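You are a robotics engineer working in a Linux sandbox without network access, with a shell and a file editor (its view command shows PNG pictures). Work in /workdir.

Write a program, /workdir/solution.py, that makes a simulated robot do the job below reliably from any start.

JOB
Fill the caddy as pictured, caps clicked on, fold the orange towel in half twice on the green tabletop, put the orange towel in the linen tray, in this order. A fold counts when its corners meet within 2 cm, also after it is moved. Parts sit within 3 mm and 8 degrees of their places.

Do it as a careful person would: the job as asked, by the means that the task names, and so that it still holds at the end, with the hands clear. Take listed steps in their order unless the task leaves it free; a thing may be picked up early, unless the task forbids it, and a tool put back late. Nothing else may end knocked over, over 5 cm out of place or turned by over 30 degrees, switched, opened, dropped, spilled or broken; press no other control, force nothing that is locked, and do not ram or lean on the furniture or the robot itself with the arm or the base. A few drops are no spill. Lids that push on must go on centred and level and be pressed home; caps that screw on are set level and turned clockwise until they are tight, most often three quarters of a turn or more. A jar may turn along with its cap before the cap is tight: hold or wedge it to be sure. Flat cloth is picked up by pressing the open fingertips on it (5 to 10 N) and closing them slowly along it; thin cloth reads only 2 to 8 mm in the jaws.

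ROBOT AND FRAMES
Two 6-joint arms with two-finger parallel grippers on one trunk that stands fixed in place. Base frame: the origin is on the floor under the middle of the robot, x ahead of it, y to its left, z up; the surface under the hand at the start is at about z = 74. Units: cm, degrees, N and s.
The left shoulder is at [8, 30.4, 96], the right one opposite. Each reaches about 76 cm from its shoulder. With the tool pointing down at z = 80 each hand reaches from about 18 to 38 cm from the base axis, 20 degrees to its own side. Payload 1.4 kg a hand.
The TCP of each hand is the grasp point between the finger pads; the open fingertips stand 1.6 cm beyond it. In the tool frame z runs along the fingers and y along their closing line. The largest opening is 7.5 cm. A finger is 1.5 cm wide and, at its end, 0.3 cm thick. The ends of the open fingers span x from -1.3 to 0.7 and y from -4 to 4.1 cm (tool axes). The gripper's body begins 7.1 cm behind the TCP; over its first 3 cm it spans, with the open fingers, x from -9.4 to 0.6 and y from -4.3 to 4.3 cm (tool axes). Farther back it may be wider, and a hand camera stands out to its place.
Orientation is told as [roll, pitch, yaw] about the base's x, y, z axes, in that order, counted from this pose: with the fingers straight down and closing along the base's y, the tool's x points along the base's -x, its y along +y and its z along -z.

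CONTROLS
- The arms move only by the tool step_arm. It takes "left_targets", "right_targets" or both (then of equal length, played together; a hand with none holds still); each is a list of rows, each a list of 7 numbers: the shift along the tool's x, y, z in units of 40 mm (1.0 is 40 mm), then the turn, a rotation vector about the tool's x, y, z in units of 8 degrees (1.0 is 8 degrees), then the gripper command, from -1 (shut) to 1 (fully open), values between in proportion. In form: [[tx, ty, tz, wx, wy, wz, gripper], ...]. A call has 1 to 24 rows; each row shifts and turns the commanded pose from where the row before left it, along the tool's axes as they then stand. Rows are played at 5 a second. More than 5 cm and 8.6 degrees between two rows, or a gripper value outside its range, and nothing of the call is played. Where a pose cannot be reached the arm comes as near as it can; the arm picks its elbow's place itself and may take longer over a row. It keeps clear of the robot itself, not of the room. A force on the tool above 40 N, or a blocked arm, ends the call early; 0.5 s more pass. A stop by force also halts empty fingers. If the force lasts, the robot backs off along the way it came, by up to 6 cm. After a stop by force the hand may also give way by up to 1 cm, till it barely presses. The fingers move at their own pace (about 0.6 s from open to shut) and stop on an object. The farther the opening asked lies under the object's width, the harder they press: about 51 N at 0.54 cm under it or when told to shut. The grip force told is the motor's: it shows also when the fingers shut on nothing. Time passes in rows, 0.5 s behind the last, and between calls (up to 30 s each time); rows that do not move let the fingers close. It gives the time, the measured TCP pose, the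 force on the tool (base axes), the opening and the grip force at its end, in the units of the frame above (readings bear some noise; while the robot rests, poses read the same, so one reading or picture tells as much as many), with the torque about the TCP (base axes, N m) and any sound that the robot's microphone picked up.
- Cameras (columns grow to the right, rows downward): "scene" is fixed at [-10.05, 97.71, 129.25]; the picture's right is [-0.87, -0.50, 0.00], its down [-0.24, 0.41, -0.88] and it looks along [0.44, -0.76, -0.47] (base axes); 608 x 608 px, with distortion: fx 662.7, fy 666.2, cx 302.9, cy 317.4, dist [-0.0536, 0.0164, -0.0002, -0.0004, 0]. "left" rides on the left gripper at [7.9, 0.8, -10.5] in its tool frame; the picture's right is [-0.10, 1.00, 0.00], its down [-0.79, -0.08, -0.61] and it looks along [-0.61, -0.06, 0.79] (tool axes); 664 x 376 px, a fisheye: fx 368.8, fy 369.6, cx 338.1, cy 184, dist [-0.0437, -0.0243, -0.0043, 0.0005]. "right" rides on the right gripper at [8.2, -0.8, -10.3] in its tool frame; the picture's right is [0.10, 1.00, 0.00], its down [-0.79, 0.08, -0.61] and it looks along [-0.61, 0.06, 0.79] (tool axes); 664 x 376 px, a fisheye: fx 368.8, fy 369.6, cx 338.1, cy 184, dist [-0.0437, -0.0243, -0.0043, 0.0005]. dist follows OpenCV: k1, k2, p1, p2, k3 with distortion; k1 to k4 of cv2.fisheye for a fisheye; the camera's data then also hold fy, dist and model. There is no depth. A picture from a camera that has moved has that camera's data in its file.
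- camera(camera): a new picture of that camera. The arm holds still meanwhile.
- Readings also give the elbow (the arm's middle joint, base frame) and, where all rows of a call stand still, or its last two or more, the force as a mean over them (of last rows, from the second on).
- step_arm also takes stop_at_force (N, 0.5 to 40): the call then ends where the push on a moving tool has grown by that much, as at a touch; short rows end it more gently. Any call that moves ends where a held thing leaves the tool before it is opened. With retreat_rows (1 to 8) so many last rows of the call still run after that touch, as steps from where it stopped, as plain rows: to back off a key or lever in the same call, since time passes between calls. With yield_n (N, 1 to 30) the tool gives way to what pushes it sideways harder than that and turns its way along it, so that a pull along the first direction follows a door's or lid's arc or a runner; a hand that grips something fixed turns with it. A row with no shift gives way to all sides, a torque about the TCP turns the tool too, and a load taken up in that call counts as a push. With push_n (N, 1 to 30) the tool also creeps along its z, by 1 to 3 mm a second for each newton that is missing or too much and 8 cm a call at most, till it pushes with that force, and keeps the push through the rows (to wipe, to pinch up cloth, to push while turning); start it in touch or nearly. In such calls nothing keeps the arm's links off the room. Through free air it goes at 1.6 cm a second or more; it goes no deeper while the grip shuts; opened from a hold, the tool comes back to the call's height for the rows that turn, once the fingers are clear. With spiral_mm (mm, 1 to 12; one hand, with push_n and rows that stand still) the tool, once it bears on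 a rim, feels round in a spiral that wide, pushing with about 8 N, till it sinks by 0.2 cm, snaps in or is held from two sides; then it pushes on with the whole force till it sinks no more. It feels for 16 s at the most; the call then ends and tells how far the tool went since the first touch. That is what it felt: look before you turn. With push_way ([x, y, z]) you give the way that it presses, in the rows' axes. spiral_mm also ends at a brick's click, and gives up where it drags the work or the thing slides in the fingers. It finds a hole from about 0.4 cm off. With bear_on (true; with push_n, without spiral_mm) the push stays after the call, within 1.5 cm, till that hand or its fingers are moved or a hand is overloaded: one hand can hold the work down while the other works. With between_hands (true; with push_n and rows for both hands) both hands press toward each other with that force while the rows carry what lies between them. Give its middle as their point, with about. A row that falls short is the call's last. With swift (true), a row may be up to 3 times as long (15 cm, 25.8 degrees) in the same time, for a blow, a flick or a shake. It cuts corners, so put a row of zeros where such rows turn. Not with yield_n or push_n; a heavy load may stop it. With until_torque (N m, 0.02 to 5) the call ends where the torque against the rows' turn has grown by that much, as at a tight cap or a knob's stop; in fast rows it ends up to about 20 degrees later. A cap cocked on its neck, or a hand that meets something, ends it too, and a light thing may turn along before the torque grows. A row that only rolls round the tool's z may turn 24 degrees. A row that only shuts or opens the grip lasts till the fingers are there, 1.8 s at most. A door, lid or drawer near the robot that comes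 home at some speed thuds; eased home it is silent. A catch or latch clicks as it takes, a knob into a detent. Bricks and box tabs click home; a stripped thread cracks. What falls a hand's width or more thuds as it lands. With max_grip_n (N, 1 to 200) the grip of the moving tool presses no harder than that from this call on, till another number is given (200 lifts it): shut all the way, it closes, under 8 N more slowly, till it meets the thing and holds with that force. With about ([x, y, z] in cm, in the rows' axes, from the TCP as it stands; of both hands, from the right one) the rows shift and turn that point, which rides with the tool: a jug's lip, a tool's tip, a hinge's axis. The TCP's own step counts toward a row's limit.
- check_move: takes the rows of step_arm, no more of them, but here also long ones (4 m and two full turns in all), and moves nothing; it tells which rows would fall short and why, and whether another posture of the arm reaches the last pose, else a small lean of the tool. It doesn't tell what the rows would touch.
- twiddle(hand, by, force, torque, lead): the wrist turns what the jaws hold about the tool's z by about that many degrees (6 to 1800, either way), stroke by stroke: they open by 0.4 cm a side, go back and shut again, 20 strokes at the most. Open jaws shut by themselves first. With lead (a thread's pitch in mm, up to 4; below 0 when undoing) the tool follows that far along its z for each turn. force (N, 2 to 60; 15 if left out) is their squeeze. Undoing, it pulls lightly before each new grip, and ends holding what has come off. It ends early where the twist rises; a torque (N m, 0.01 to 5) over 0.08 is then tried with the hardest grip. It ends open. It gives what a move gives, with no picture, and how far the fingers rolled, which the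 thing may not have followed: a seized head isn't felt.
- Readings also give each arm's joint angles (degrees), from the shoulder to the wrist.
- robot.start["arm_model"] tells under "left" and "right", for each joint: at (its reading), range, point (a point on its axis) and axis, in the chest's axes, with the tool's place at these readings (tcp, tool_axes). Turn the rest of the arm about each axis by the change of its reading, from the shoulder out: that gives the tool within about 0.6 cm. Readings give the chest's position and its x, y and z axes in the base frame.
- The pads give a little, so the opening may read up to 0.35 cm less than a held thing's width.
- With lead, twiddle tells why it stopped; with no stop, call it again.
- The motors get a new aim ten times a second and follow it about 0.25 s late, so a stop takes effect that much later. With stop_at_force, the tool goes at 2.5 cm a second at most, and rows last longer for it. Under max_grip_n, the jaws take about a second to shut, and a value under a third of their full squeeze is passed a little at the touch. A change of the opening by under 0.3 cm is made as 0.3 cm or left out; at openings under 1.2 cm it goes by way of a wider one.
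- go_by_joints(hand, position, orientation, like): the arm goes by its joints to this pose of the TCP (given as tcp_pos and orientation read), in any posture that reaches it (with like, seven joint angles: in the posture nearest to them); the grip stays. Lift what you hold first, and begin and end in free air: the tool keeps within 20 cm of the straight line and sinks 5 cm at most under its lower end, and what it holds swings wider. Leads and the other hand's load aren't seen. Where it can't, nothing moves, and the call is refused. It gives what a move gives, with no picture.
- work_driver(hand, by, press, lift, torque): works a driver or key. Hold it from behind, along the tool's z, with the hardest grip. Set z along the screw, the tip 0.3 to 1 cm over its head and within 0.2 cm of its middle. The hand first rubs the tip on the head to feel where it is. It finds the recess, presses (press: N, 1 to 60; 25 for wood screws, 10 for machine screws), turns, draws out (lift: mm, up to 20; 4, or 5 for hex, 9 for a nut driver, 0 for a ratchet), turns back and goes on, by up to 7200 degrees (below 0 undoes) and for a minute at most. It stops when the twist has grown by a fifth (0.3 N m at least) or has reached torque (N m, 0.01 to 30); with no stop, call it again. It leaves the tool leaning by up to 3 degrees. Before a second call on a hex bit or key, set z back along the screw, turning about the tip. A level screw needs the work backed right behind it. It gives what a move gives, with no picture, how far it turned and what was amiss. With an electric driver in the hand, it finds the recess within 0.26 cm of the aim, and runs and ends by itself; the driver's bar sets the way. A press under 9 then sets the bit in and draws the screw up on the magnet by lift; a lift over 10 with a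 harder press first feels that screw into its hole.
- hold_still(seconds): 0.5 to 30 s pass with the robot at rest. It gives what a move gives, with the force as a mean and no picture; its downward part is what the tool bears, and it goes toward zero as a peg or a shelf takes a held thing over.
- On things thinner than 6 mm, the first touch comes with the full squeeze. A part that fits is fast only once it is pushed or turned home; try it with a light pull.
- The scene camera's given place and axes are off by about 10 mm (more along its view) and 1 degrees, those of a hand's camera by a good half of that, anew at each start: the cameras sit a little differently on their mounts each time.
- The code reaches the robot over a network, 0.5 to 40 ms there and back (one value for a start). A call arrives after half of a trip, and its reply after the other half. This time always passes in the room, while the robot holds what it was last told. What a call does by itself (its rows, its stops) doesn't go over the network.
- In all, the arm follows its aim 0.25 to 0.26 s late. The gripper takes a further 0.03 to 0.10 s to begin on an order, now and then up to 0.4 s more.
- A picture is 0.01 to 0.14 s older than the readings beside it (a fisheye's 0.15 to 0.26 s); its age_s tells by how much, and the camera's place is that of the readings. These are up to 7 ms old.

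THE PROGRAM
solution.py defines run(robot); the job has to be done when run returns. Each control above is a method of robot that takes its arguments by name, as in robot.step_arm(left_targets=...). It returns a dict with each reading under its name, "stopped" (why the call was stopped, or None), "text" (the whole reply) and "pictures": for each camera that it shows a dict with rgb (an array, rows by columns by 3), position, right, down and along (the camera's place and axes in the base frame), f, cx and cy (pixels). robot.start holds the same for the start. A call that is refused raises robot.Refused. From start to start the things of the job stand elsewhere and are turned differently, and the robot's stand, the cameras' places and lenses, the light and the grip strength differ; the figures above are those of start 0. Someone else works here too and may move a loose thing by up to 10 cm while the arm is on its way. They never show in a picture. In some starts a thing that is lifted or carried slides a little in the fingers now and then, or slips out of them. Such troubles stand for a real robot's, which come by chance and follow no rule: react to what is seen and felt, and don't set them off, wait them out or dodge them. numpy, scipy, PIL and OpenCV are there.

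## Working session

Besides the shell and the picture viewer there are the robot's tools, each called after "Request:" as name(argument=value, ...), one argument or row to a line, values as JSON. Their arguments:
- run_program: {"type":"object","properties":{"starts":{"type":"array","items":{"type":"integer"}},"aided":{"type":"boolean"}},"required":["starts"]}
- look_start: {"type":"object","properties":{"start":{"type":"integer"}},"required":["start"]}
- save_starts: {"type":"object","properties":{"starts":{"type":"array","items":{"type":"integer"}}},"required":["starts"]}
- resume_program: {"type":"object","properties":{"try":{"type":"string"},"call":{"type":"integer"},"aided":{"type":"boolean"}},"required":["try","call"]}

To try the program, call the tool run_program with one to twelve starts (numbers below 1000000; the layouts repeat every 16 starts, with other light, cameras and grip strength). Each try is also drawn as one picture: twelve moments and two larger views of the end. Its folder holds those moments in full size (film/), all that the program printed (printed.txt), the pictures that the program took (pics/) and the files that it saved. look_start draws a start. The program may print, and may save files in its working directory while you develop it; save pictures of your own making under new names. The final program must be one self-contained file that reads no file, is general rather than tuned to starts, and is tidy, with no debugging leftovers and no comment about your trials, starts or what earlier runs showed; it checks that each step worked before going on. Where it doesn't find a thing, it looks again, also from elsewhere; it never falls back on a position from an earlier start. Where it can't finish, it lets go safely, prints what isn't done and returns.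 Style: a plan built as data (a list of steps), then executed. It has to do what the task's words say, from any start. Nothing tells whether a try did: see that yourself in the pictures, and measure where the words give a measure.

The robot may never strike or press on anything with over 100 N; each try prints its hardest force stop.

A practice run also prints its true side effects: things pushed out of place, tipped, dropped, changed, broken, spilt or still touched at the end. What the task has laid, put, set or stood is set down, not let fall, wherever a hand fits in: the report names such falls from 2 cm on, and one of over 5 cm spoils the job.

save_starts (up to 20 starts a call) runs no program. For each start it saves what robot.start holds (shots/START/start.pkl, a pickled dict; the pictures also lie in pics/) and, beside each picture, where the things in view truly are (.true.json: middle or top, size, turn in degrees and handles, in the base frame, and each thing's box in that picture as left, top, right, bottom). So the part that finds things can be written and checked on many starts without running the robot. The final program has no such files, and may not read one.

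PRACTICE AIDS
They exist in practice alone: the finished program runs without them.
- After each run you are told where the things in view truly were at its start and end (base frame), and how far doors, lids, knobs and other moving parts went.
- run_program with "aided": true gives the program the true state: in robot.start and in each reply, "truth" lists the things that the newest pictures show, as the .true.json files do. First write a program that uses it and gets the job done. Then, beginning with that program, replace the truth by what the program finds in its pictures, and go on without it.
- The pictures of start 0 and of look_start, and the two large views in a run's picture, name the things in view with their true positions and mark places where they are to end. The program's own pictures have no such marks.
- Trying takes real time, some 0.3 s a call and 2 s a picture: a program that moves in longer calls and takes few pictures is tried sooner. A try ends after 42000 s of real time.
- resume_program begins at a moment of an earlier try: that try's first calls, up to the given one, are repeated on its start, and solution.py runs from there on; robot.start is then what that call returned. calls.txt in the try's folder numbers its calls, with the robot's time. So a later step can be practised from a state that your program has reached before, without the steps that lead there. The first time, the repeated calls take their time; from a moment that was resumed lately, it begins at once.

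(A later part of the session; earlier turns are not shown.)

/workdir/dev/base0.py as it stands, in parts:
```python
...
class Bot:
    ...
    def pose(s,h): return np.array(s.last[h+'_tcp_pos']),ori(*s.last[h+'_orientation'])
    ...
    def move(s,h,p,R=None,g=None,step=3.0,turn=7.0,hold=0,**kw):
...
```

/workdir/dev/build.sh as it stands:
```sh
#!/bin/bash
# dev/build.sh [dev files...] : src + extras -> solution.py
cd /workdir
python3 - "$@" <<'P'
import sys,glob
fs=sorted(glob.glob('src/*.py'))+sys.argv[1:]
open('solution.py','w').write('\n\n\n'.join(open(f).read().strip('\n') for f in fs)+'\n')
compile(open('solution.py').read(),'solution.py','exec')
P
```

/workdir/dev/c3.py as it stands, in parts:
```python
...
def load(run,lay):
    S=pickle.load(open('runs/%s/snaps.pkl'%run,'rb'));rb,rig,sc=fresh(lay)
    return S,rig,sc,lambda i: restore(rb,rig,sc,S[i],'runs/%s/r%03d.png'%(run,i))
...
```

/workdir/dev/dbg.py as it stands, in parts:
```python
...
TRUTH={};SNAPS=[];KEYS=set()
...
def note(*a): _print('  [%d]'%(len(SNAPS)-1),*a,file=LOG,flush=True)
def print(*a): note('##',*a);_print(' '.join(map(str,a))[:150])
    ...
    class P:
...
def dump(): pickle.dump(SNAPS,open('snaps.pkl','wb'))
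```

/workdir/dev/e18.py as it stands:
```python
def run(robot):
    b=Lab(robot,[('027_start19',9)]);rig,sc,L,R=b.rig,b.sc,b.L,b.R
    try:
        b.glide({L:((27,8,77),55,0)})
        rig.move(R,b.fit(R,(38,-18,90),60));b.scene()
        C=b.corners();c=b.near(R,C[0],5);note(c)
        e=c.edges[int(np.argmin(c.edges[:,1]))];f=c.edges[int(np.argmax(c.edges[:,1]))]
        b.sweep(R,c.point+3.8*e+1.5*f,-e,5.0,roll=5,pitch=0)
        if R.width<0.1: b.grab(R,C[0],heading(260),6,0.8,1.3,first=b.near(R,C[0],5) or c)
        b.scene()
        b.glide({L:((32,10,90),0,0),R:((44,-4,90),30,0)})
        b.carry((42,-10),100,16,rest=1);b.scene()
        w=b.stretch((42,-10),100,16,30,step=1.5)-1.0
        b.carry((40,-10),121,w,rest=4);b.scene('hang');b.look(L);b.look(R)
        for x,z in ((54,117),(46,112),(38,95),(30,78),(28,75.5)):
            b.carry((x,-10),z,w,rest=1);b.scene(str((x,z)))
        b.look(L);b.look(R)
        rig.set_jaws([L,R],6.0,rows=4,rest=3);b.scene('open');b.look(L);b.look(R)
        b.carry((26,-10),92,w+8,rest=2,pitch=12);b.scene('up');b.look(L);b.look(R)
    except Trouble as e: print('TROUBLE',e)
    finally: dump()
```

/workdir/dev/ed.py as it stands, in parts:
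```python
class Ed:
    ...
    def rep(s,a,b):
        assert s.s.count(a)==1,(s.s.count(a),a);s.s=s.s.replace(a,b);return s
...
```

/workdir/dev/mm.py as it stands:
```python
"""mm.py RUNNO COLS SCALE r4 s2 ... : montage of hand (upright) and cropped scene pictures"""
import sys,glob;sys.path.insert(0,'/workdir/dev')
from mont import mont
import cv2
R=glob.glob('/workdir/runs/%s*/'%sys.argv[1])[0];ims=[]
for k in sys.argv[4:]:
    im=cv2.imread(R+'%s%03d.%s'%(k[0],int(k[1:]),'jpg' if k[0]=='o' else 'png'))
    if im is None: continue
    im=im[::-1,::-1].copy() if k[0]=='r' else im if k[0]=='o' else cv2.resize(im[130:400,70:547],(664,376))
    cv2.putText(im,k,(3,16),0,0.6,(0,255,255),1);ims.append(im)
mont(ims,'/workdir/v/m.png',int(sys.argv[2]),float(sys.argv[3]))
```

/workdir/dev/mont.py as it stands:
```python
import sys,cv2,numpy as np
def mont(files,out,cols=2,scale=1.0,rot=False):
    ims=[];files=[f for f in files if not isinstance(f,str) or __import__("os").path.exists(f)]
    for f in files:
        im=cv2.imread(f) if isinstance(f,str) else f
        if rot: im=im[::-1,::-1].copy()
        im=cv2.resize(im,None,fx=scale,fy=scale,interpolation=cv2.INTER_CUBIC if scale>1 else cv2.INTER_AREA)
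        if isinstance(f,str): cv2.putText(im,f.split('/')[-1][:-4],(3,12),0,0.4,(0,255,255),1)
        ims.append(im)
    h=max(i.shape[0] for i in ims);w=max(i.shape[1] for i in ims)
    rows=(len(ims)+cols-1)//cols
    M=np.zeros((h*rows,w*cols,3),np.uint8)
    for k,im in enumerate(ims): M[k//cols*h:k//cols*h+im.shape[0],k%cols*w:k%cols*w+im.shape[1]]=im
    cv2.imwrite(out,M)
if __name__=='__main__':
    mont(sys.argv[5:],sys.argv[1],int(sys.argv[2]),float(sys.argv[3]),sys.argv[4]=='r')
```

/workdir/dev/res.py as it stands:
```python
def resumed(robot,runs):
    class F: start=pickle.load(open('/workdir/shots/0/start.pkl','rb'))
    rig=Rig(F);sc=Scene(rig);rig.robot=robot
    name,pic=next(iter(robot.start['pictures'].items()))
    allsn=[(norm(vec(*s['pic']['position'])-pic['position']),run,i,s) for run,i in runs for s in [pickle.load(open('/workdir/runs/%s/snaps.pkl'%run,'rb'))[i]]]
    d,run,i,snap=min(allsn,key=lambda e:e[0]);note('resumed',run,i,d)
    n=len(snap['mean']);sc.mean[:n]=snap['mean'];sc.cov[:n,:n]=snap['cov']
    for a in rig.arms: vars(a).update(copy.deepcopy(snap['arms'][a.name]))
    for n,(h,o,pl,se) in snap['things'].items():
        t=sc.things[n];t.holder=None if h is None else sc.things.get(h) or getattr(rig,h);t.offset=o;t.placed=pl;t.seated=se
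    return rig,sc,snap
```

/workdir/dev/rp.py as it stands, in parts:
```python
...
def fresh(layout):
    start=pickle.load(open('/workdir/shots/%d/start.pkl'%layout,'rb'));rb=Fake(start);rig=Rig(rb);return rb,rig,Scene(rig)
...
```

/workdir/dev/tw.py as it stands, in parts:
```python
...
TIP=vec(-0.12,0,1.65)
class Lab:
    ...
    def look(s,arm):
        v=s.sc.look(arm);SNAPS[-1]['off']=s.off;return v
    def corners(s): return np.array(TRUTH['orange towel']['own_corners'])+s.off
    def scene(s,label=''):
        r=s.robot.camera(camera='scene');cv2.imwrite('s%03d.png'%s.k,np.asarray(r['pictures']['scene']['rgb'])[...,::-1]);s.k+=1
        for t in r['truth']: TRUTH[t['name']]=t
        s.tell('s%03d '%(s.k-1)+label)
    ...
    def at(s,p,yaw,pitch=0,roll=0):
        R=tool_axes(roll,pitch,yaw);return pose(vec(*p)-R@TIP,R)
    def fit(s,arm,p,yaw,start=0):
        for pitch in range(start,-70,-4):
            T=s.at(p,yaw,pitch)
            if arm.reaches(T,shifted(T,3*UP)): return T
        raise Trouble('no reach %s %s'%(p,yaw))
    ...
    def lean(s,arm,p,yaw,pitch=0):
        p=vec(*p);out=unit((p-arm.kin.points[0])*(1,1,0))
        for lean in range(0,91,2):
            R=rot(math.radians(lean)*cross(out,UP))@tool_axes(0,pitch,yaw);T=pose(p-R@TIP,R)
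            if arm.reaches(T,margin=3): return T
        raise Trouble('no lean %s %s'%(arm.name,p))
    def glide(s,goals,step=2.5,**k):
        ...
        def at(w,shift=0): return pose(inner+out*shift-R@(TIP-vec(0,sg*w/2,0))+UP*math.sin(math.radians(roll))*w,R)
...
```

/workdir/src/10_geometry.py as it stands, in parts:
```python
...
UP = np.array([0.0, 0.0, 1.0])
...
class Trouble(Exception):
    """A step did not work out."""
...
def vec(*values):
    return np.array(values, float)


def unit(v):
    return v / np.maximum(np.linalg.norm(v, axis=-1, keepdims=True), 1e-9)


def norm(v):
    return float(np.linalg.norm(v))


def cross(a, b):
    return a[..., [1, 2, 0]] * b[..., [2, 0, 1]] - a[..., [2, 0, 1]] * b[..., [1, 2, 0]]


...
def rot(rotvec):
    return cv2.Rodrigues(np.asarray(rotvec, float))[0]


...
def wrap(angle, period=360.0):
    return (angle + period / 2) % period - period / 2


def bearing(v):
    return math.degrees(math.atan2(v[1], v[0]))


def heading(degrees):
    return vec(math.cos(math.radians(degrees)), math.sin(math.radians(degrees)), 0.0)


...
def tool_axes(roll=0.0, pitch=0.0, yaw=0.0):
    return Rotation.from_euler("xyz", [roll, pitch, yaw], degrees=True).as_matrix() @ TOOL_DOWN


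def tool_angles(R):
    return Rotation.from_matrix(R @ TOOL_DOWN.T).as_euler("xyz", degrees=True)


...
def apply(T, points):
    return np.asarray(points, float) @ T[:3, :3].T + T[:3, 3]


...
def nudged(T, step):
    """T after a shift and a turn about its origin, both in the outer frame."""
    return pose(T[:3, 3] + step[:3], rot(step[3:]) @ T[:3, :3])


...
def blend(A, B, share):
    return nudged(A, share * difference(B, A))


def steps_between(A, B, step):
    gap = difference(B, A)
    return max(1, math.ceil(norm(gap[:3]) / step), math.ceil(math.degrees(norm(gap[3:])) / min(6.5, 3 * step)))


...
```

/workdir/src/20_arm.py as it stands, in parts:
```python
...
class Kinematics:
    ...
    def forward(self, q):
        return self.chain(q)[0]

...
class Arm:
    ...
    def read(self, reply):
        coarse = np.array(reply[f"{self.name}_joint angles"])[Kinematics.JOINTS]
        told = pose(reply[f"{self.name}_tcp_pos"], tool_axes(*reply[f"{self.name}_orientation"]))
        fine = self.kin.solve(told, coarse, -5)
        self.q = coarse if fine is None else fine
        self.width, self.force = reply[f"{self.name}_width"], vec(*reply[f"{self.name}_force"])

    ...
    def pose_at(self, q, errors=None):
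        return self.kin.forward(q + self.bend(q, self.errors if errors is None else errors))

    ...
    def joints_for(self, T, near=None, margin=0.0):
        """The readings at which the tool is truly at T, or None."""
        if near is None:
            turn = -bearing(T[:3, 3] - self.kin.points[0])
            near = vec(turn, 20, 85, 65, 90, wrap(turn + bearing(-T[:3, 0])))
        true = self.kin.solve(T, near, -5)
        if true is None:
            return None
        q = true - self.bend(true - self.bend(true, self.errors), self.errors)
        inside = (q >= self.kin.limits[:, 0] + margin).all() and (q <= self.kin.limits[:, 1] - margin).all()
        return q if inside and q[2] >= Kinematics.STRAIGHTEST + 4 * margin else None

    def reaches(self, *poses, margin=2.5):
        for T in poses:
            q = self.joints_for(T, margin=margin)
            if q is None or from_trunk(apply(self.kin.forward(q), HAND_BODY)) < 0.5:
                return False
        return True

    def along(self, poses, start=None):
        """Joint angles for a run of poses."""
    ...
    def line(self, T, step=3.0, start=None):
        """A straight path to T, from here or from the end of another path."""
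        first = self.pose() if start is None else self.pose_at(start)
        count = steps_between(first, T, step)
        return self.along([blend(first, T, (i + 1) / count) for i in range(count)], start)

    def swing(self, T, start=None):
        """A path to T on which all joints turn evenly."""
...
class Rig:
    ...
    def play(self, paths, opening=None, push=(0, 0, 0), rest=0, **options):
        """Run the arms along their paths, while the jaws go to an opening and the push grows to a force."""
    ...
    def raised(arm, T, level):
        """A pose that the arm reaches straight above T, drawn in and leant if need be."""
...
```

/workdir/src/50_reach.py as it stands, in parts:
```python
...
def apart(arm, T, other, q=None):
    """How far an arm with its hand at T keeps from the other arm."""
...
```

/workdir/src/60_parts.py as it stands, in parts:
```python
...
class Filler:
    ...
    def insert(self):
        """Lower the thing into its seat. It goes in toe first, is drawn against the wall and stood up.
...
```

```bash
cd /workdir; ls runs/031*; ls runs/018_start19 | head -5; du -sh runs; df -h /workdir | tail -1; cat dev/rp.py dev/c3.py; cat dev/rig0.py | head -30
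```

```text
calls.txt
film.png
log.txt
printed.txt
r000.png
s000.png
snaps.pkl
solution.py
calls.txt
film.png
log.txt
o000.jpg
o001.jpg
870M	runs
/dev/vda        252G  2.4G   79G   3% /
exec(open('/workdir/dev/vt.py').read())
import json,os
NAMES={'caddy':'shower caddy','blue bottle':'shampoo bottle','green bottle':'shower gel bottle','pink bottle':'conditioner bottle','mug':'tooth mug','blue cap':'blue bottle cap','green cap':'green bottle cap','pink cap':'pink bottle cap','soap':'guest soap','brush':'small nail brush','coin holder':'token holder','coin':'shower coin'}
def note(*a): print(' ',*a)
class Fake:
    def __init__(s,start): s.start=start
    def camera(s,camera): return {'pictures':{camera:s.p}}
def loadpic(f):
    p=json.load(open(f[:-4]+'.json'));p['rgb']=cv2.imread(f)[...,::-1];return p
def fresh(layout):
    start=pickle.load(open('/workdir/shots/%d/start.pkl'%layout,'rb'));rb=Fake(start);rig=Rig(rb);return rb,rig,Scene(rig)
def feed(rb,rig,f,width=7.5):
    arm=rig.left if 'left' in f else rig.right
    p=loadpic(f);T=camera_pose(p)@inverse(arm.mount)
    turn=-bearing(T[:3,3]-arm.kin.points[0]);q=arm.kin.solve(T,vec(turn,20,85,65,90,wrap(turn+bearing(-T[:3,0]))),-5)
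    arm.travelled=norm(q-arm.q);arm.way=np.sign(q-arm.q).astype(int);arm.q=q;arm.width=width;rb.p=p;return arm
def pics(run,cam='left'): return sorted(glob.glob('/workdir/runs/%s/pics/*_%s.png'%(run,cam)))[1:]
def restore(rb,rig,sc,snap,f):
    n=len(snap['mean']);sc.mean[:n]=snap['mean'];sc.cov[:n,:n]=snap['cov']
    for a in rig.arms: vars(a).update(copy.deepcopy(snap['arms'][a.name]))
    for n,(h,o,pl,*se) in snap['things'].items():
        t=sc.things[n];t.holder=None if h is None else sc.things.get(h) or getattr(rig,h);t.offset=o;t.placed=pl;t.seated=se[0] if se else h in('caddy',)
    rb.p=dict(snap['pic'],rgb=cv2.imread(f)[...,::-1]);return getattr(rig,snap['arm'])
exec(open('/workdir/dev/rp.py').read())
def load(run,lay):
    S=pickle.load(open('runs/%s/snaps.pkl'%run,'rb'));rb,rig,sc=fresh(lay)
    return S,rig,sc,lambda i: restore(rb,rig,sc,S[i],'runs/%s/r%03d.png'%(run,i))
if __name__=='__main__':
  S,rig,sc,go=load('015_start25',9)
  for i in range(41,50):
    a=go(i);print(i,a.q,a.aim,a.pose()[:3,3],a.kin.forward(a.aim)[:3,3],a.adrift)
  print(a.kin.limits)
  for i in range(28,35):
    a=go(i);print(i,a.errors,sc.caddy.spot)
  S,rig,sc,go=load('015_start32',0)
  for i in list(range(57,69))+list(range(74,82)):
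    a=go(i);n='soap' if i<70 else 'brush';t=sc.things[n];tr={x['name']:x for x in S[i]['truth']}
    C=inverse(sc.caddy.pose());x=tr.get(NAMES[n]);c=tr.get(NAMES['caddy'])
    print(i,'est',(C@t.pose())[:3,3],Rotation.from_matrix((C@t.pose())[:3,:3]).as_euler('xyz',True),'tool',tool_angles((C@a.pose())[:3,:3]),'true',x and c and (np.array(x['centre'])-c['centre'],x['yaw'],x.get('tilt'),c['yaw']))
import time,pickle
np.set_printoptions(suppress=True,linewidth=200,precision=2)
class Rig0:
    def __init__(s,robot):
        s.r=robot;s.last=robot.start;s.log=[]
        import os
        if 'arm_model' in robot.start: am=robot.start['arm_model']
        s.am=am
        s.k={h:Kinematics(am[h],vec(0,0,96)) for h in HANDS}
        s.cmd={h:s.pose(h) for h in HANDS}
        s.grip={h:(1.0 if s.last[h+'_width']>0.9 else -1.0) for h in HANDS}
    def q(s,h): return np.array(s.last[h+'_joint angles'])[Kinematics.JOINTS]
    def pose(s,h): return pose(s.last[h+'_tcp_pos'],tool_axes(*s.last[h+'_orientation']))
    def sync(s,h,T=None):
        T=s.cmd[h] if T is None else T
        s.last=s.r.go_by_joints(hand=h,position=T[:3,3].tolist(),orientation=tool_angles(T[:3,:3]).tolist());s.cmd[h]=T
    def go(s,g=None,step=3.0,turn=6.0,hold=0,joints=False,quiet=False,**kw):
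        tg={h:kw.pop(h) for h in HANDS if h in kw}
        tg={h:(T if isinstance(T,np.ndarray) and T.shape==(4,4) else pose(T[:3],tool_axes(*T[3:]) if len(T)>3 else s.cmd[h][:3,:3])) for h,T in tg.items()}
        n=1
        for h,T in tg.items():
            d=difference(T,s.cmd[h]);n=max(n,math.ceil(norm(d[:3])/step),math.ceil(np.degrees(norm(d[3:]))/turn))
        rows={};paths={}
        for h,T in tg.items():
            q=s.q(h);P=[s.cmd[h]]
            if joints:
                qa=s.k[h].solve(s.cmd[h],q,0);qb=s.k[h].solve(T,q)
                if qb is None: raise Trouble(f'unreachable {h} {T[:3,3]}')
                P+=[s.k[h].forward(qa+(qb-qa)*(i+1)/n) for i in range(n)]
            else:
```

```bash
cd /workdir && cat > dev/g1.py <<'E'
__name__='x'
exec(open('/workdir/dev/c3.py').read())
exec(open('/workdir/dev/tw.py').read())
S,rig,sc,go=load('031_start19',3);go(0);L,R=rig.arms
b=Lab.__new__(Lab);b.rig=rig;b.L=L;b.R=R
print(tool_angles(L.pose()[:3,:3]),L.pose()[:3,3])
T=b.at((44.7,4.1,76.7),-10,-12,-5)
over=rig.raised(R,T,84);P=R.swing(over);P+=R.line(T,2.5,P[-1])
print([round(apart(R,R.pose_at(q),L),1) for q in P])
for p in ((27,8,77),(25,11,78),(27,14,80)):
  for ly in (-60,-30,0,30,60,80):
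    try: TL=b.lean(L,p,ly)
    except Trouble: continue
    q=L.joints_for(TL)
    print(p,ly,[ (ry,round(min(apart(R,b.lean(R,(44.7,4.1,z),ry),L,q) for z in (74,78)),1)) for ry in (-40,-10,20,45,80)])
E
python3 dev/g1.py 2>&1 | sed 's/np.float64//g'
```

```text
[ 0.56  0.4  54.15] [26.58  8.09 78.76]
[(12.5), (11.4), (10.7), (10.3), (9.3), (7.8), (6.1), (4.9), (4.2), (2.1), (-1.0), (-3.8), (-3.1), (-2.1), (-0.7)]
(27, 8, 77) -60 [(-40, (1.8)), (-10, (-2.6)), (20, (-1.4)), (45, (-0.3)), (80, (-2.0))]
(27, 8, 77) -30 [(-40, (0.6)), (-10, (-3.6)), (20, (-1.2)), (45, (-0.4)), (80, (-2.2))]
(27, 8, 77) 0 [(-40, (-1.5)), (-10, (-4.1)), (20, (0.1)), (45, (0.6)), (80, (-1.4))]
(27, 8, 77) 30 [(-40, (-2.4)), (-10, (-2.1)), (20, (2.1)), (45, (2.1)), (80, (0.5))]
(27, 8, 77) 60 [(-40, (-2.0)), (-10, (-1.1)), (20, (3.0)), (45, (4.3)), (80, (2.4))]
(27, 8, 77) 80 [(-40, (3.7)), (-10, (3.0)), (20, (6.9)), (45, (7.9)), (80, (7.1))]
(25, 11, 78) -60 [(-40, (1.9)), (-10, (-0.3)), (20, (1.5)), (45, (2.4)), (80, (0.7))]
(25, 11, 78) -30 [(-40, (0.1)), (-10, (-1.4)), (20, (2.1)), (45, (2.4)), (80, (0.6))]
(25, 11, 78) 0 [(-40, (-1.3)), (-10, (-0.8)), (20, (3.5)), (45, (3.3)), (80, (1.4))]
(25, 11, 78) 30 [(-40, (-0.7)), (-10, (0.8)), (20, (5.5)), (45, (4.5)), (80, (3.0))]
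(25, 11, 78) 60 [(-40, (1.2)), (-10, (2.5)), (20, (6.7)), (45, (7.1)), (80, (5.0))]
(25, 11, 78) 80 [(-40, (2.5)), (-10, (3.4)), (20, (7.6)), (45, (8.1)), (80, (6.3))]
(27, 14, 80) -60 [(-40, (0.1)), (-10, (0.2)), (20, (3.5)), (45, (2.1)), (80, (0.1))]
(27, 14, 80) -30 [(-40, (-0.8)), (-10, (0.5)), (20, (3.6)), (45, (2.2)), (80, (0.1))]
(27, 14, 80) 0 [(-40, (-0.1)), (-10, (1.1)), (20, (3.7)), (45, (3.1)), (80, (1.2))]
(27, 14, 80) 30 [(-40, (0.6)), (-10, (3.3)), (20, (5.0)), (45, (4.9)), (80, (2.2))]
(27, 14, 80) 60 [(-40, (2.4)), (-10, (3.5)), (20, (8.1)), (45, (7.4)), (80, (4.9))]
(27, 14, 80) 80 [(-40, (3.2)), (-10, (4.6)), (20, (6.5)), (45, (7.5)), (80, (6.0))]
```

```bash
cd /workdir && sed -i 's/b.glide({L:((27,8,77),55,0)})/b.glide({L:((25.5,9,77.5),80,0)})/' dev/e18.py && dev/build.sh dev/dbg.py dev/res.py dev/tw.py dev/e18.py; python3 - <<'E'
import json,glob
for k in range(16):
    T={}
    for f in glob.glob('/workdir/shots/%d/**/*.true.json'%k,recursive=True):
        d=json.load(open(f));d=d if isinstance(d,list) else d.get('things',d)
        for t in d: T[t['name']]=t
    L=sorted((round(t['centre'][1]),round(t['centre'][0]),n.split()[-1]) for n,t in T.items() if n.split()[-1] in('bottle','mug','cap','soap','brush','holder'))
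    print(k,L[:4])
E
```

```text
0 [(12, 29, 'cap'), (18, 44, 'cap'), (20, 37, 'bottle'), (24, 28, 'holder')]
1 [(11, 22, 'cap'), (11, 33, 'mug'), (19, 54, 'cap'), (28, 33, 'holder')]
2 [(-1, 42, 'bottle'), (8, 34, 'soap'), (12, 46, 'holder'), (17, 36, 'cap')]
3 [(6, 23, 'bottle'), (11, 33, 'cap'), (18, 31, 'holder'), (25, 31, 'bottle')]
4 [(8, 32, 'soap'), (10, 51, 'holder'), (16, 48, 'cap'), (18, 28, 'bottle')]
5 [(18, 43, 'bottle'), (22, 27, 'brush'), (29, 43, 'holder'), (31, 35, 'cap')]
6 [(0, 28, 'bottle'), (0, 45, 'cap'), (7, 27, 'holder'), (14, 36, 'cap')]
7 [(0, 52, 'cap'), (6, 51, 'holder'), (15, 35, 'cap'), (20, 44, 'soap')]
8 [(7, 35, 'bottle'), (13, 43, 'holder'), (16, 32, 'cap'), (18, 23, 'bottle')]
9 [(6, 36, 'bottle'), (10, 42, 'holder'), (14, 60, 'brush'), (24, 33, 'mug')]
10 [(10, 44, 'cap'), (15, 34, 'holder'), (16, 44, 'bottle'), (22, 34, 'bottle')]
11 [(9, 59, 'cap'), (10, 45, 'cap'), (10, 53, 'holder'), (23, 44, 'brush')]
12 [(-6, 28, 'bottle'), (-1, 37, 'brush'), (2, 47, 'holder'), (17, 25, 'cap')]
13 [(10, 36, 'mug'), (10, 47, 'bottle'), (25, 38, 'holder'), (30, 30, 'cap')]
14 [(9, 21, 'bottle'), (15, 28, 'holder'), (24, 27, 'brush'), (26, 35, 'cap')]
15 [(3, 52, 'cap'), (4, 27, 'soap'), (12, 29, 'cap'), (14, 36, 'cap')]
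```

Request:
resume_program(
  try="027_start19",
  call=368,
  aided=true,
)

```text
start 19: the program ran to its end; ended at 579 s after 48 calls; force stops 0; side effects: none; picture: runs/032_start19/film.png
truly, at the start (base frame, cm): shampoo bottle middle [37.7, 28.3, 79.1], turned 106.0 degrees; shower gel bottle middle [30.6, 25.3, 79.1], turned -142.0 degrees; conditioner bottle middle [23.1, 5.9, 79.1], turned -79.0 degrees; tooth mug middle [50.5, 47.9, 77.5], turned 121.0 degrees; guest soap middle [30.7, 37.0, 75.1], turned -88.0 degrees; small nail brush middle [21.4, 41.3, 75.2], turned -54.0 degrees; shower coin middle [31.2, 18.2, 75.8], turned -92.0 degrees; blue bottle cap middle [21.6, 31.5, 75.0], turned -120.0 degrees; green bottle cap middle [22.4, 26.7, 75.0], turned 0.0 degrees; pink bottle cap middle [32.9, 11.2, 75.0], turned -81.0 degrees; orange towel middle [49.4, -18.9, 76.1], its own corners [[45.7, -14.4, 74.2], [60.3, -21.5, 74.3], [56.8, -29.7, 74.9], [37.4, -12.3, 74.3]], 25% lying open; green tabletop top [52.0, -11.0, 74.0], turned 90.0 degrees; kit basket top [37.2, -47.9, 74.4], turned -92.0 degrees; token holder middle [31.4, 18.2, 74.7], turned -92.0 degrees; shower caddy middle [50.0, 26.5, 75.7], turned -90.0 degrees; linen tray middle [37.2, -47.9, 76.2], turned -92.0 degrees
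truly, at the end (base frame, cm): shampoo bottle middle [53.3, 33.8, 79.9], turned 109.0 degrees; shower gel bottle middle [53.3, 27.6, 79.9], turned -134.0 degrees; conditioner bottle middle [53.4, 21.3, 79.9], turned -46.0 degrees; tooth mug middle [47.0, 34.3, 78.3], turned 111.0 degrees; guest soap middle [46.8, 28.2, 75.9], turned -90.0 degrees; small nail brush middle [46.8, 21.6, 76.1], turned -90.0 degrees; shower coin middle [53.3, 16.9, 76.1], turned -90.0 degrees; blue bottle cap middle [53.3, 33.8, 84.9], turned 110.0 degrees; green bottle cap middle [53.3, 27.6, 84.9], turned 106.0 degrees; pink bottle cap middle [53.4, 21.3, 84.9], turned -70.0 degrees; orange towel middle [34.1, -7.6, 75.4], its own corners [[26.3, -22.6, 74.8], [49.0, -12.6, 74.3], [51.2, -4.3, 75.9], [27.8, 3.1, 74.6]], 38% lying open; green tabletop top [52.0, -11.0, 74.0], turned 90.0 degrees; kit basket top [37.2, -47.9, 74.4], turned -92.0 degrees; token holder middle [31.3, 18.3, 74.7], turned -92.0 degrees; linen tray middle [37.2, -47.9, 76.2], turned -92.0 degrees; shower caddy middle [50.1, 26.6, 75.7], turned -90.0 degrees
```

```bash
cd /workdir; cat runs/032*/log.txt | cut -c1-260
```

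```text
  [-1] resumed 027_start19 9 0.028284271247461298
  [-1] s000  [[45.7, 8.0, 74.3], [33.9, -26.7, 74.6], [24.5, -30.0, 74.3], [24.7, 6.9, 81.2]] 81.2 0.47 L [25.17  9.31 77.53] 0.7 R [ 38.06 -18.35  89.8 ] 5.97
  [0] corners [([45.18, 7.79], 88, 0.43)]
  [0] Corner(point=array([45.18,  7.79, 74.  ]), edges=array([[-1.  ,  0.09, -0.  ],
       [-0.12, -0.99, -0.  ]]), angle=88.06760363071692, flaw=np.float64(0.4281228034440439))
  [0] sweep [ -5.   -16.    -7.09] [43.95  9.08 74.02] [43.22  4.15 74.44]
  [2] w 2.43 [4.6 6.3 5.2] [43.3   5.83 73.82]
  [3] w 0.68 [3.  6.4 4.2] [43.25  4.99 73.9 ]
  [5] swept [[44.6, 4.5, 77.0], [33.9, -26.6, 74.5], [24.5, -29.9, 74.3], [24.7, 6.9, 81.2]] 81.2 0.45 L [25.15  9.31 77.53] 0.7 R [42.98  4.19 76.62] 0.4
  [5] s001  [[44.6, 4.5, 77.0], [33.9, -26.6, 74.5], [24.5, -29.9, 74.3], [24.7, 6.9, 81.2]] 81.2 0.45 L [25.15  9.31 77.53] 0.7 R [42.98  4.19 76.62] 0.4
  [5] s002  [[43.7, -17.5, 100.1], [29.6, -23.9, 75.0], [22.4, -17.6, 74.3], [38.2, -1.8, 102.1]] 102.5 0.22 L [41.46 -1.72 99.79] 0.7 R [ 42.02 -18.04  99.92] 0.4
  [5] span 16.0 16.1 [-6.3  4.8 -4.4] [-2.7  0.2 -0.6] 0.7 0.4
  [5] span 17.5 17.29 [ 6.5 -5.8  2.2] [4.9 3.  2.3] 0.7 0.4
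  [5] span 19.0 18.77 [ 4.1 -4.1  2.7] [5.5 3.2 2.6] 0.7 0.4
  [5] span 20.5 19.78 [ 5.2 -7.2  3.4] [-3.   0.1 -1.6] 0.7 0.4
  [5] span 22.0 20.29 [ 5.6 -7.8  3.8] [ 0.   4.1 -2.9] 0.7 0.4
  [5] s003 hang [[41.0, -19.4, 122.4], [40.7, -13.9, 76.6], [39.7, -6.7, 81.3], [35.4, -0.1, 120.9]] 123.7 0.08 L [ 39.47  -0.27 120.42] 0.68 R [ 39.5  -19.83 121.57] 0.4
  [7] s004 (54, 117) [[55.9, -19.0, 117.7], [49.2, -14.1, 74.3], [58.1, -6.8, 77.3], [49.7, -0.2, 116.0]] 119.0 0.11 L [ 53.83  -0.37 116.34] 0.68 R [ 54.35 -19.75 116.67] 0.4
  [7] s005 (46, 112) [[47.6, -19.0, 112.4], [49.6, -13.2, 74.4], [52.7, -5.3, 74.3], [42.0, -0.4, 113.0]] 114.0 0.13 L [ 45.97  -0.52 112.08] 0.68 R [ 45.98 -19.71 111.87] 0.4
  [7] s006 (38, 95) [[40.2, -18.4, 95.0], [49.7, -13.1, 74.3], [52.4, -5.0, 75.2], [35.1, -1.0, 97.6]] 97.7 0.28 L [38.09 -0.71 94.75] 0.68 R [ 38.45 -18.89  95.1 ] 0.4
  [7] s007 (30, 78) [[32.0, -19.1, 78.0], [49.7, -13.1, 74.3], [52.4, -5.0, 75.3], [27.3, -1.0, 81.1]] 81.1 0.36 L [30.06 -0.81 78.11] 0.68 R [ 30.3  -19.4   78.11] 0.4
  [7] s008 (28, 75.5) [[30.2, -19.2, 75.4], [49.7, -13.0, 74.3], [52.1, -4.8, 75.6], [26.3, -1.2, 79.1]] 79.1 0.37 L [28.96 -0.92 76.15] 0.68 R [ 28.46 -19.43  75.51] 0.4
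  [9] s009 open [[27.1, -22.4, 74.9], [49.7, -12.9, 74.3], [51.9, -4.6, 75.9], [26.3, -0.2, 78.1]] 79.1 0.37 L [28.53  0.   76.02] 5.99 R [ 27.74 -20.17  75.27] 5.99
  [11] s010 up [[27.0, -22.9, 74.8], [49.7, -12.9, 74.3], [51.9, -4.6, 75.9], [28.5, 2.8, 74.6]] 80.1 0.38 L [26.02  3.9  92.13] 5.99 R [ 25.82 -23.76  92.18] 5.99
```

```bash
cd /workdir && python3 dev/mm.py 032 3 0.8 r1 r2 r3 r4 r5 s2 s3 s5 s8 r10 r11 s10 r12 r13
```

```text
(no output)
```

View /workdir/v/m.png

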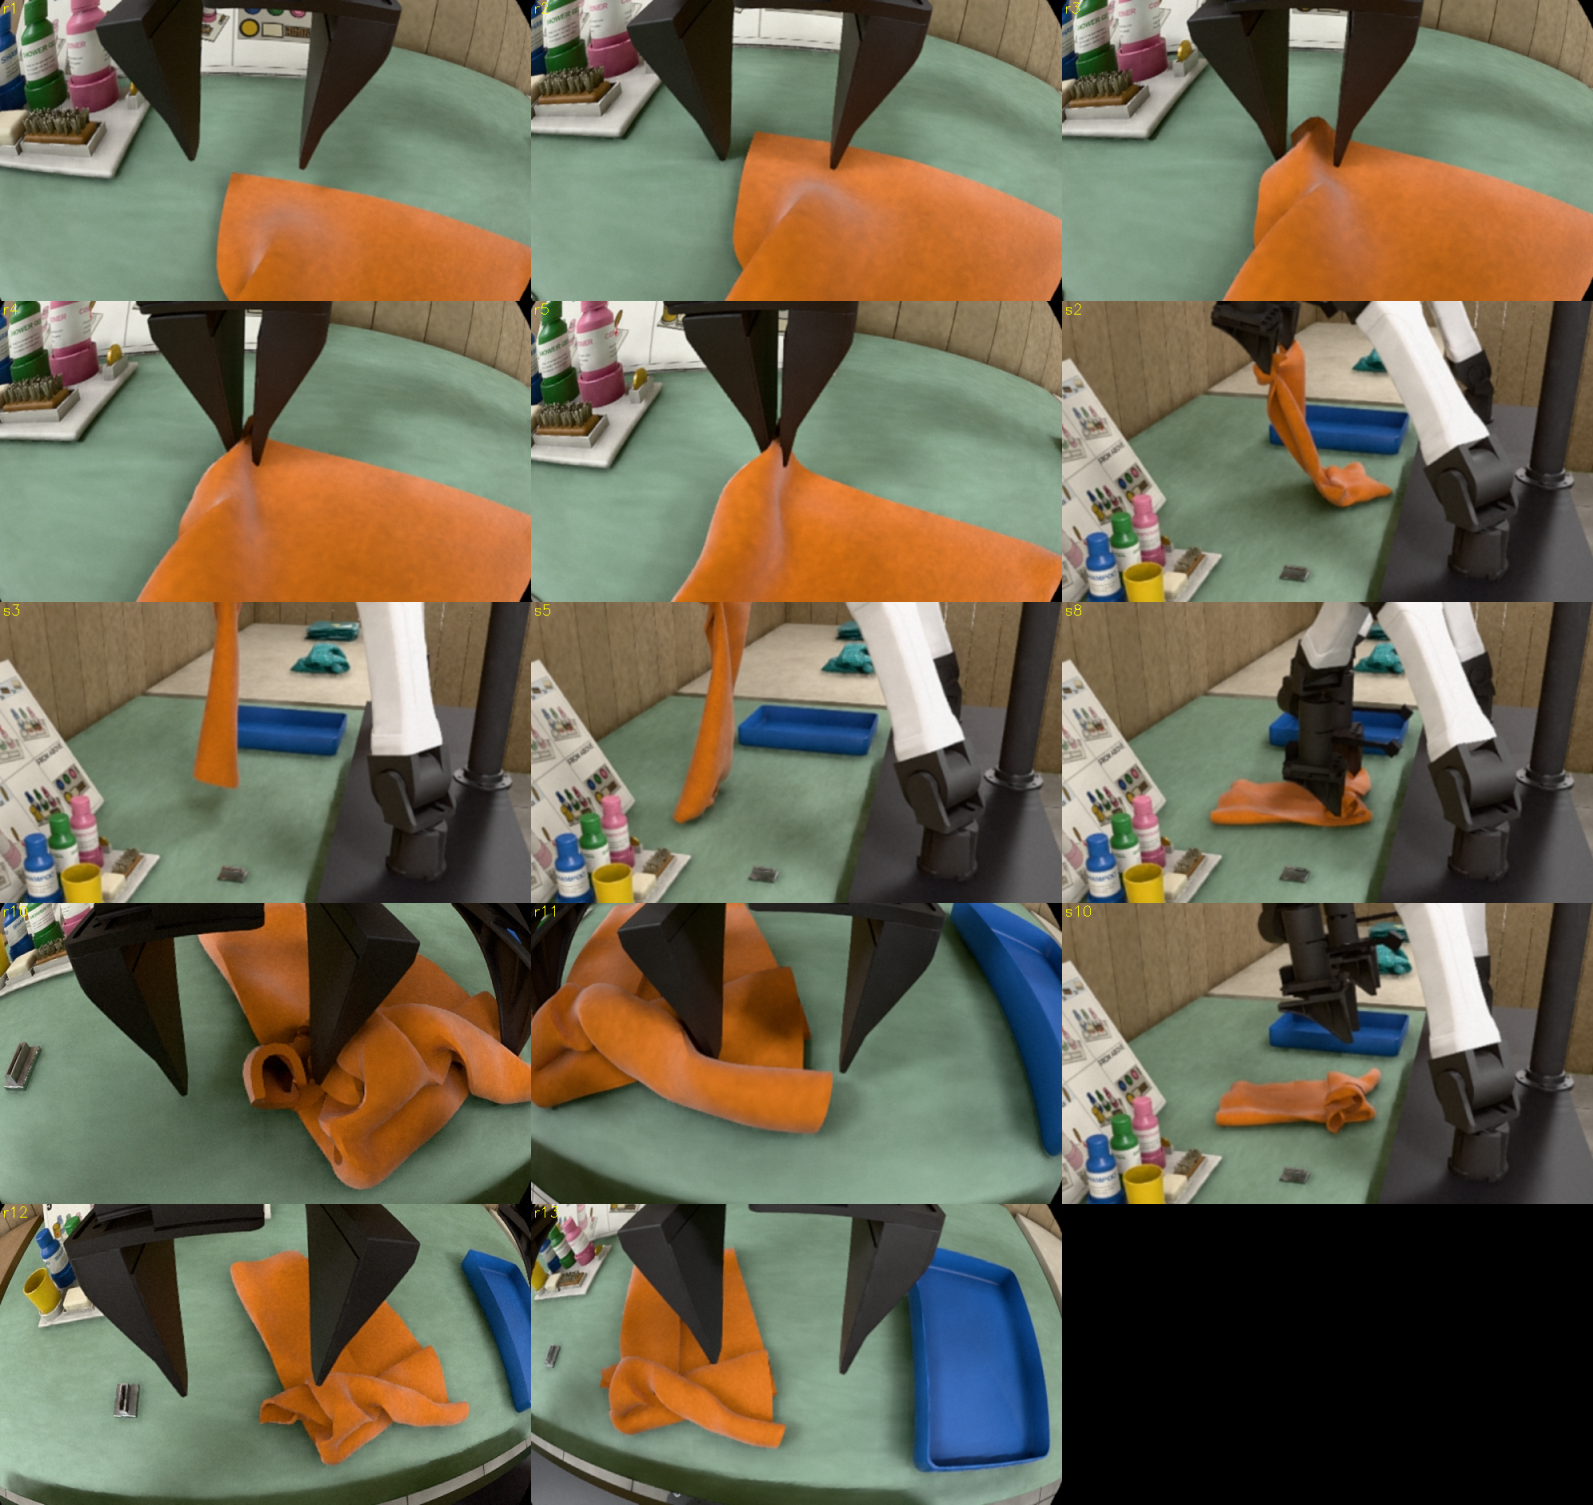

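```bash
cd /workdir
cat > dev/g2.py <<'E'
__name__='x'
exec(open('/workdir/dev/c3.py').read())
exec(open('/workdir/dev/tw.py').read())
S,rig,sc,go=load('031_start19',3);go(0);L,R=rig.arms
print(L.kin.limits.T,R.kin.limits.T,L.kin.points)
def P(p,yaw,fwd,side=0):
    M=rot(vec(math.radians(side),0,0))@rot(vec(0,-math.radians(fwd),0))@tool_axes(0,0,yaw);return pose(vec(*p)-M@TIP,M)
for arm,y in ((L,4),(L,-4),(R,-23),(R,-31)):
  for yaw in (-90,90):
    print(arm.name,y,yaw)
    for z in (126,112,100,88,75):
        row=[]
        for x in (28,34,42,50,58,64):
            ok=[f for f in range(-40,141,5) if arm.reaches(P((x,y,z),yaw,f))]
            row.append('%9s'%('%d..%d'%(ok[0],ok[-1]) if ok else '-'))
        print(z,*row)
E
python3 dev/g2.py 2>&1
```

```text
[[-148.  -88.   19.  -88.    2. -118.]
 [ 173.  118.  175.   88.  178.  118.]] [[-148.  -88.   19.  -88.    2. -118.]
 [ 173.  118.  175.   88.  178.  118.]] [[  6.    29.99  91.9 ]
 [  7.81  29.13  95.99]
 [ 10.18  28.   122.26]
 [ 32.95  17.17 122.54]
 [ 36.53  15.47 115.15]
 [ 32.98  17.19 111.61]]
left 4 -90
126    80..90    70..95   65..100   70..110   80..115   90..125
112    45..90    40..95   40..100   45..110   55..115   65..125
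100    10..90    10..90    15..95    25..95   40..105   50..110
88   -20..85   -15..85     0..85    10..90    30..95   40..105
75   -40..35   -30..50   -15..80     5..85    20..90   35..105
left 4 90
126   85..105   75..115   60..120   65..125   70..130   80..140
112    85..95   75..100   60..105   35..110   50..115   55..120
100    85..90    75..90    60..90    20..95   30..100   40..105
88    85..85    75..80    60..80     0..85    15..90    30..95
75  -40..-40  -35..-30   -20..70    -5..75    10..80    25..90
left -4 -90
126    85..90    80..95   80..100   85..105   95..110         -
112    60..90    50..95   55..100   60..105   70..110   80..115
100    20..90    25..90    30..95   40..100   55..110   65..115
88   -10..85     0..85    10..90    25..95   45..105   55..110
75   -30..35   -15..50     0..85    20..90   35..100    55..90
left -4 90
126    90..95   80..110   70..120   70..125   80..135   90..140
112    90..90   80..100   70..105   60..110   55..115   65..125
100    90..90    80..90    70..95    60..95   45..105   50..110
88         -    80..85    70..85    60..90    45..95   40..105
75         -         -    70..80    60..80    45..90   35..105
right -23 -90
126         -         -    90..90         -         -  115..120
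112         -         -         -         -         -         -
100      0..0     0..65         -         -         -         -
88    -30..0    -25..0    -15..0     -5..0         -         -
75    -40..0    -40..0    -30..0    -15..0      0..0         -
right -23 90
126    65..90   55..100   50..105   55..110   65..110   80..115
112    30..95   25..100   25..105   30..105   40..110   50..115
100     5..80     5..80     5..90    10..90    20..95   35..100
88     5..55     5..60     5..75     5..80    10..85    20..90
75     5..35     5..50     5..60     5..65     5..75    15..85
right -31 -90
126    60..95   50..105   50..110   55..110   65..115   85..120
112   30..100   25..100   25..110   30..110   40..110   50..115
100     0..65     0..70     5..90    10..90    20..95   30..100
88     0..35     0..50     0..70     0..75    10..80    20..90
75     0..25     0..40     0..55     0..65     0..70    15..80
right -31 90
126    55..75   50..105         -         -         -         -
112    30..55    50..75         -         -         -         -
100    30..35    60..65         -         -         -         -
88   -30..-5   -25..50   -15..-5    -5..-5         -         -
75   -40..25   -40..-5   -30..-5   -15..-5         -         -
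```

```bash
cd /workdir && cat > dev/g3.py <<'E'
__name__='x'
exec(open('/workdir/dev/c3.py').read())
rb,rig,sc=fresh(3)
for a in rig.arms:
    for q in ((0,20,85,65,90,0),(0,20,85,65,90,40),(30,20,85,65,90,0),(0,20,85,0,90,0),(0,20,85,65,120,0)):
        T=a.kin.forward(vec(*q));print(a.name,q,T[:3,3],tool_angles(T[:3,:3]))
E
python3 dev/g3.py
```

```text
left (0, 20, 85, 65, 90, 0) [42.09 29.99 95.82] [  0. -10.  -0.]
left (0, 20, 85, 65, 90, 40) [43.1  27.16 96.  ] [-6.46 -7.64 40.43]
left (30, 20, 85, 65, 90, 0) [37.25 11.94 95.82] [  0. -10. -30.]
left (0, 20, 85, 0, 90, 0) [ 64.32  29.99 109.79] [  0.02 -75.    -0.02]
left (0, 20, 85, 65, 120, 0) [41.7  38.3  98.02] [ 30. -10.  -0.]
right (0, 20, 85, 65, 90, 0) [ 42.08 -30.01  95.82] [ -0. -10.  -0.]
right (0, 20, 85, 65, 90, 40) [ 43.1  -27.18  96.  ] [  6.46  -7.64 -40.43]
right (30, 20, 85, 65, 90, 0) [ 37.25 -11.97  95.82] [ -0. -10.  30.]
right (0, 20, 85, 0, 90, 0) [ 64.31 -30.01 109.78] [ -0.01 -75.     0.01]
right (0, 20, 85, 65, 120, 0) [ 41.69 -38.33  98.02] [-30. -10.  -0.]
```

```bash
cd /workdir && cat dev/ed.py && python3 - <<'E'
import sys;sys.path.insert(0,'dev')
from ed import Ed
with Ed('src/20_arm.py') as e:
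    e.rep('''turn = -bearing(T[:3, 3] - self.kin.points[0])
            near = vec(turn, 20, 85, 65, 90, wrap(turn + bearing(-T[:3, 0])))''','''turn = bearing(T[:3, 3] - self.kin.points[0])
            lean = math.atan2(T[:3, 2] @ heading(turn), -T[2, 2])
            yaw = bearing(-rot(lean * cross(UP, heading(turn))) @ T[:3, 0])
            near = vec(-self.side * turn, 20, 85, 70 - math.degrees(lean), 90, self.side * wrap(yaw - turn))''')
E
python3 dev/g2.py 2>&1 | tail -36
```

```text
class Ed:
    def __init__(s,f): s.f='/workdir/'+f;s.s=open(s.f).read()
    def rep(s,a,b):
        assert s.s.count(a)==1,(s.s.count(a),a);s.s=s.s.replace(a,b);return s
    def between(s,a,b,new):
        i=s.s.index(a);j=s.s.index(b,i) if b else len(s.s);s.s=s.s[:i]+new+s.s[j:];return s
    def __enter__(s): return s
    def __exit__(s,t,*a):
        if t is None: open(s.f,'w').write(s.s)
left -4 -90
126    85..90    80..95   80..100   85..105   95..110         -
112    60..90    50..95   55..100   60..105   70..110   80..115
100    20..90    25..90    30..95   40..100   55..110   65..115
88   -10..85     0..85    10..90    25..95   45..105   55..110
75   -30..35   -15..50     0..85    20..90   35..100    55..90
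left -4 90
126   90..100   80..110   70..120   70..125   80..135   90..140
112    90..90   80..100   70..105   60..110   55..115   65..125
100    90..90    80..90    70..95    60..95   45..105   50..110
88         -    80..85    70..85    60..90    45..95   40..105
75         -         -    70..80    60..80    45..90   35..105
right -23 -90
126   55..140   50..135   50..130   55..125   60..130   70..135
112    30..90   25..100   25..110   30..110   40..110   45..115
100     0..65     0..70     5..85    10..90    20..95   30..100
88   -30..35   -25..50   -15..70    -5..75     5..80    20..90
75   -40..25   -40..40   -30..55   -15..60     0..70    15..80
right -23 90
126    65..95   55..115   50..125   55..125   65..130   75..135
112    30..95   25..105   25..105   30..105   40..110   50..115
100     0..80     0..80     5..90    10..90    20..95   35..100
88   -30..55   -25..60   -15..75    -5..80    10..85    20..90
75   -40..35   -40..50   -30..60   -15..65     5..75    15..85
right -31 -90
126   60..135   50..130   50..130   55..125   65..130   70..135
112   30..100   25..100   25..110   30..110   40..110   50..115
100     0..65     0..70     5..90    10..90    20..95   30..100
88   -30..35   -25..50   -15..70    -5..75     5..80    20..90
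75   -40..25   -40..40   -30..55   -15..65     0..70    15..80
right -31 90
126   55..140   50..135   50..130   55..125   60..130   70..135
112    30..90   25..100   25..110   30..110   40..110   45..115
100     0..65     0..70     5..85    10..90    20..95   30..100
88   -30..35   -25..50   -15..70    -5..75     5..80    20..90
75   -40..25   -40..40   -30..55   -15..60     0..70    15..80
```

```bash
cd /workdir && cat >> dev/tw.py <<'E'
def tilted(p,yaw,fwd):
    M=rot(vec(0,-math.radians(fwd),0))@tool_axes(0,0,yaw);return pose(vec(*p)-M@TIP,M)
def leaned(arm,p,yaw,fwd,margin=3):
    for f in np.arange(fwd,140,2):
        if arm.reaches(tilted(p,yaw,f),margin=margin): return tilted(p,yaw,f)
    raise Trouble('no lean %s %s %s'%(arm.name,p,yaw))
def _fly(s,goals,step=2.5,**k):
    """goals: arm -> list of (x,y,z,yaw,fwd)"""
    P={a:[a.pose()] for a in goals}
    for j in range(len(next(iter(goals.values())))):
        ends={a:leaned(a,g[j][:3],*g[j][3:]) for a,g in goals.items()};n=max(steps_between(P[a][-1],T,step) for a,T in ends.items())
        for a,T in ends.items():
            A=P[a][-1]@pose(TIP);B=T@pose(TIP)
            for i in range(n):
                M=blend(A,B,(i+1)/n);out=unit((M[:3,3]-a.kin.points[0])*(1,1,0))
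                for lean in range(0,60,2):
                    N=nudged(M,np.r_[0,0,0,math.radians(lean)*cross(out,UP)])@pose(-TIP)
                    if a.reaches(N,margin=1): break
                P[a].append(N)
    Q={a:a.along(P[a][1:]) for a in P}
    a=next(iter(Q));o=s.L if a is s.R else s.R
    gap=min(apart(a,T,o,Q[o][i] if o in Q else None) for i,T in enumerate(P[a][1:]))
    if gap<2: note('APART',gap)
    s.rig.play(Q,**k)
Lab.fly=_fly
def _pair(s,xz,y,w,yaws=(-90,90),fwd=0,**k):
    s.fly({a:[(p[0],y+a.side*w/2,p[1],yaw,p[2] if len(p)>2 else fwd) for p in xz] for a,yaw in zip((s.L,s.R),yaws)},**k)
Lab.pair=_pair
def _taut(s,x,z,y,w0,w1,yaws,fwd,step=1.5,lim=1.2):
    for w in np.arange(w0,w1,step):
        s.pair([(x,z)],y,w,yaws,fwd,rest=1);got=(apply(s.L.pose(),TIP)-apply(s.R.pose(),TIP))[1]
        if w-got>lim: break
    note('span',w,round(got,2),s.L.width,s.R.width);return got
Lab.taut=_taut
def _tell(s,label=''):
    t=TRUTH['orange towel'];C=s.corners();f=lambda v:' '.join('%.1f'%x for x in v)
    note(label,' | '.join(map(f,C)),'sides',f(np.linalg.norm(C-np.roll(C,-1,0),axis=1)),'open',t['lies_open'],'L',f(apply(s.L.pose(),TIP)),s.L.width,'R',f(apply(s.R.pose(),TIP)),s.R.width)
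Lab.tell=_tell
E
cat > dev/e18.py <<'E'
def run(robot):
    b=Lab(robot,[('027_start19',9)]);rig,sc,L,R=b.rig,b.sc,b.L,b.R
    try:
        b.glide({L:((25.5,9,77.5),80,0)})
        rig.move(R,b.fit(R,(38,-18,90),60));b.scene()
        C=b.corners();c=b.near(R,C[0],5)
        e=c.edges[int(np.argmin(c.edges[:,1]))];f=c.edges[int(np.argmax(c.edges[:,1]))]
        b.sweep(R,c.point+3.8*e+1.5*f,-e,5.0,roll=5,pitch=0,pics=False)
        b.fly({L:[(27,8,92,60,0),(32,6,100,30,30),(45,0,108,0,60)],R:[(46,2,92,-10,30),(47,-8,100,-40,40),(45,-20,108,-90,60)]},rest=1)
        w=b.taut(45,108,-10,20,30,(0,-90),60)
        b.pair([(45,126)],-10,w,(0,-90),80,rest=4);b.scene('hang')
        for ly in (-45,-90,0,45,90):
            b.pair([(45,126)],-10,w-0.5,(ly,-90),80,rest=4);b.scene('hang %d'%ly)
        b.pair([(45,126)],-10,w,(0,-90),80,rest=1)
        b.pair([(49,126),(45,126)]*3,-10,w,(0,-90),80,step=4.2,rest=6);b.scene('shaken')
        b.pair([(64,126)],-10,w,(0,-90),80,rest=6);b.scene()
        b.pair([(64,121),(54,117),(46,108),(28,90,30),(27,77,20)],-10,w,(0,-90),60,rest=1);b.scene();b.look(L);b.look(R)
    except Trouble as e: print('TROUBLE',e)
    finally: dump()
E
dev/build.sh dev/dbg.py dev/res.py dev/tw.py dev/e18.py
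```

```text
(no output)
```

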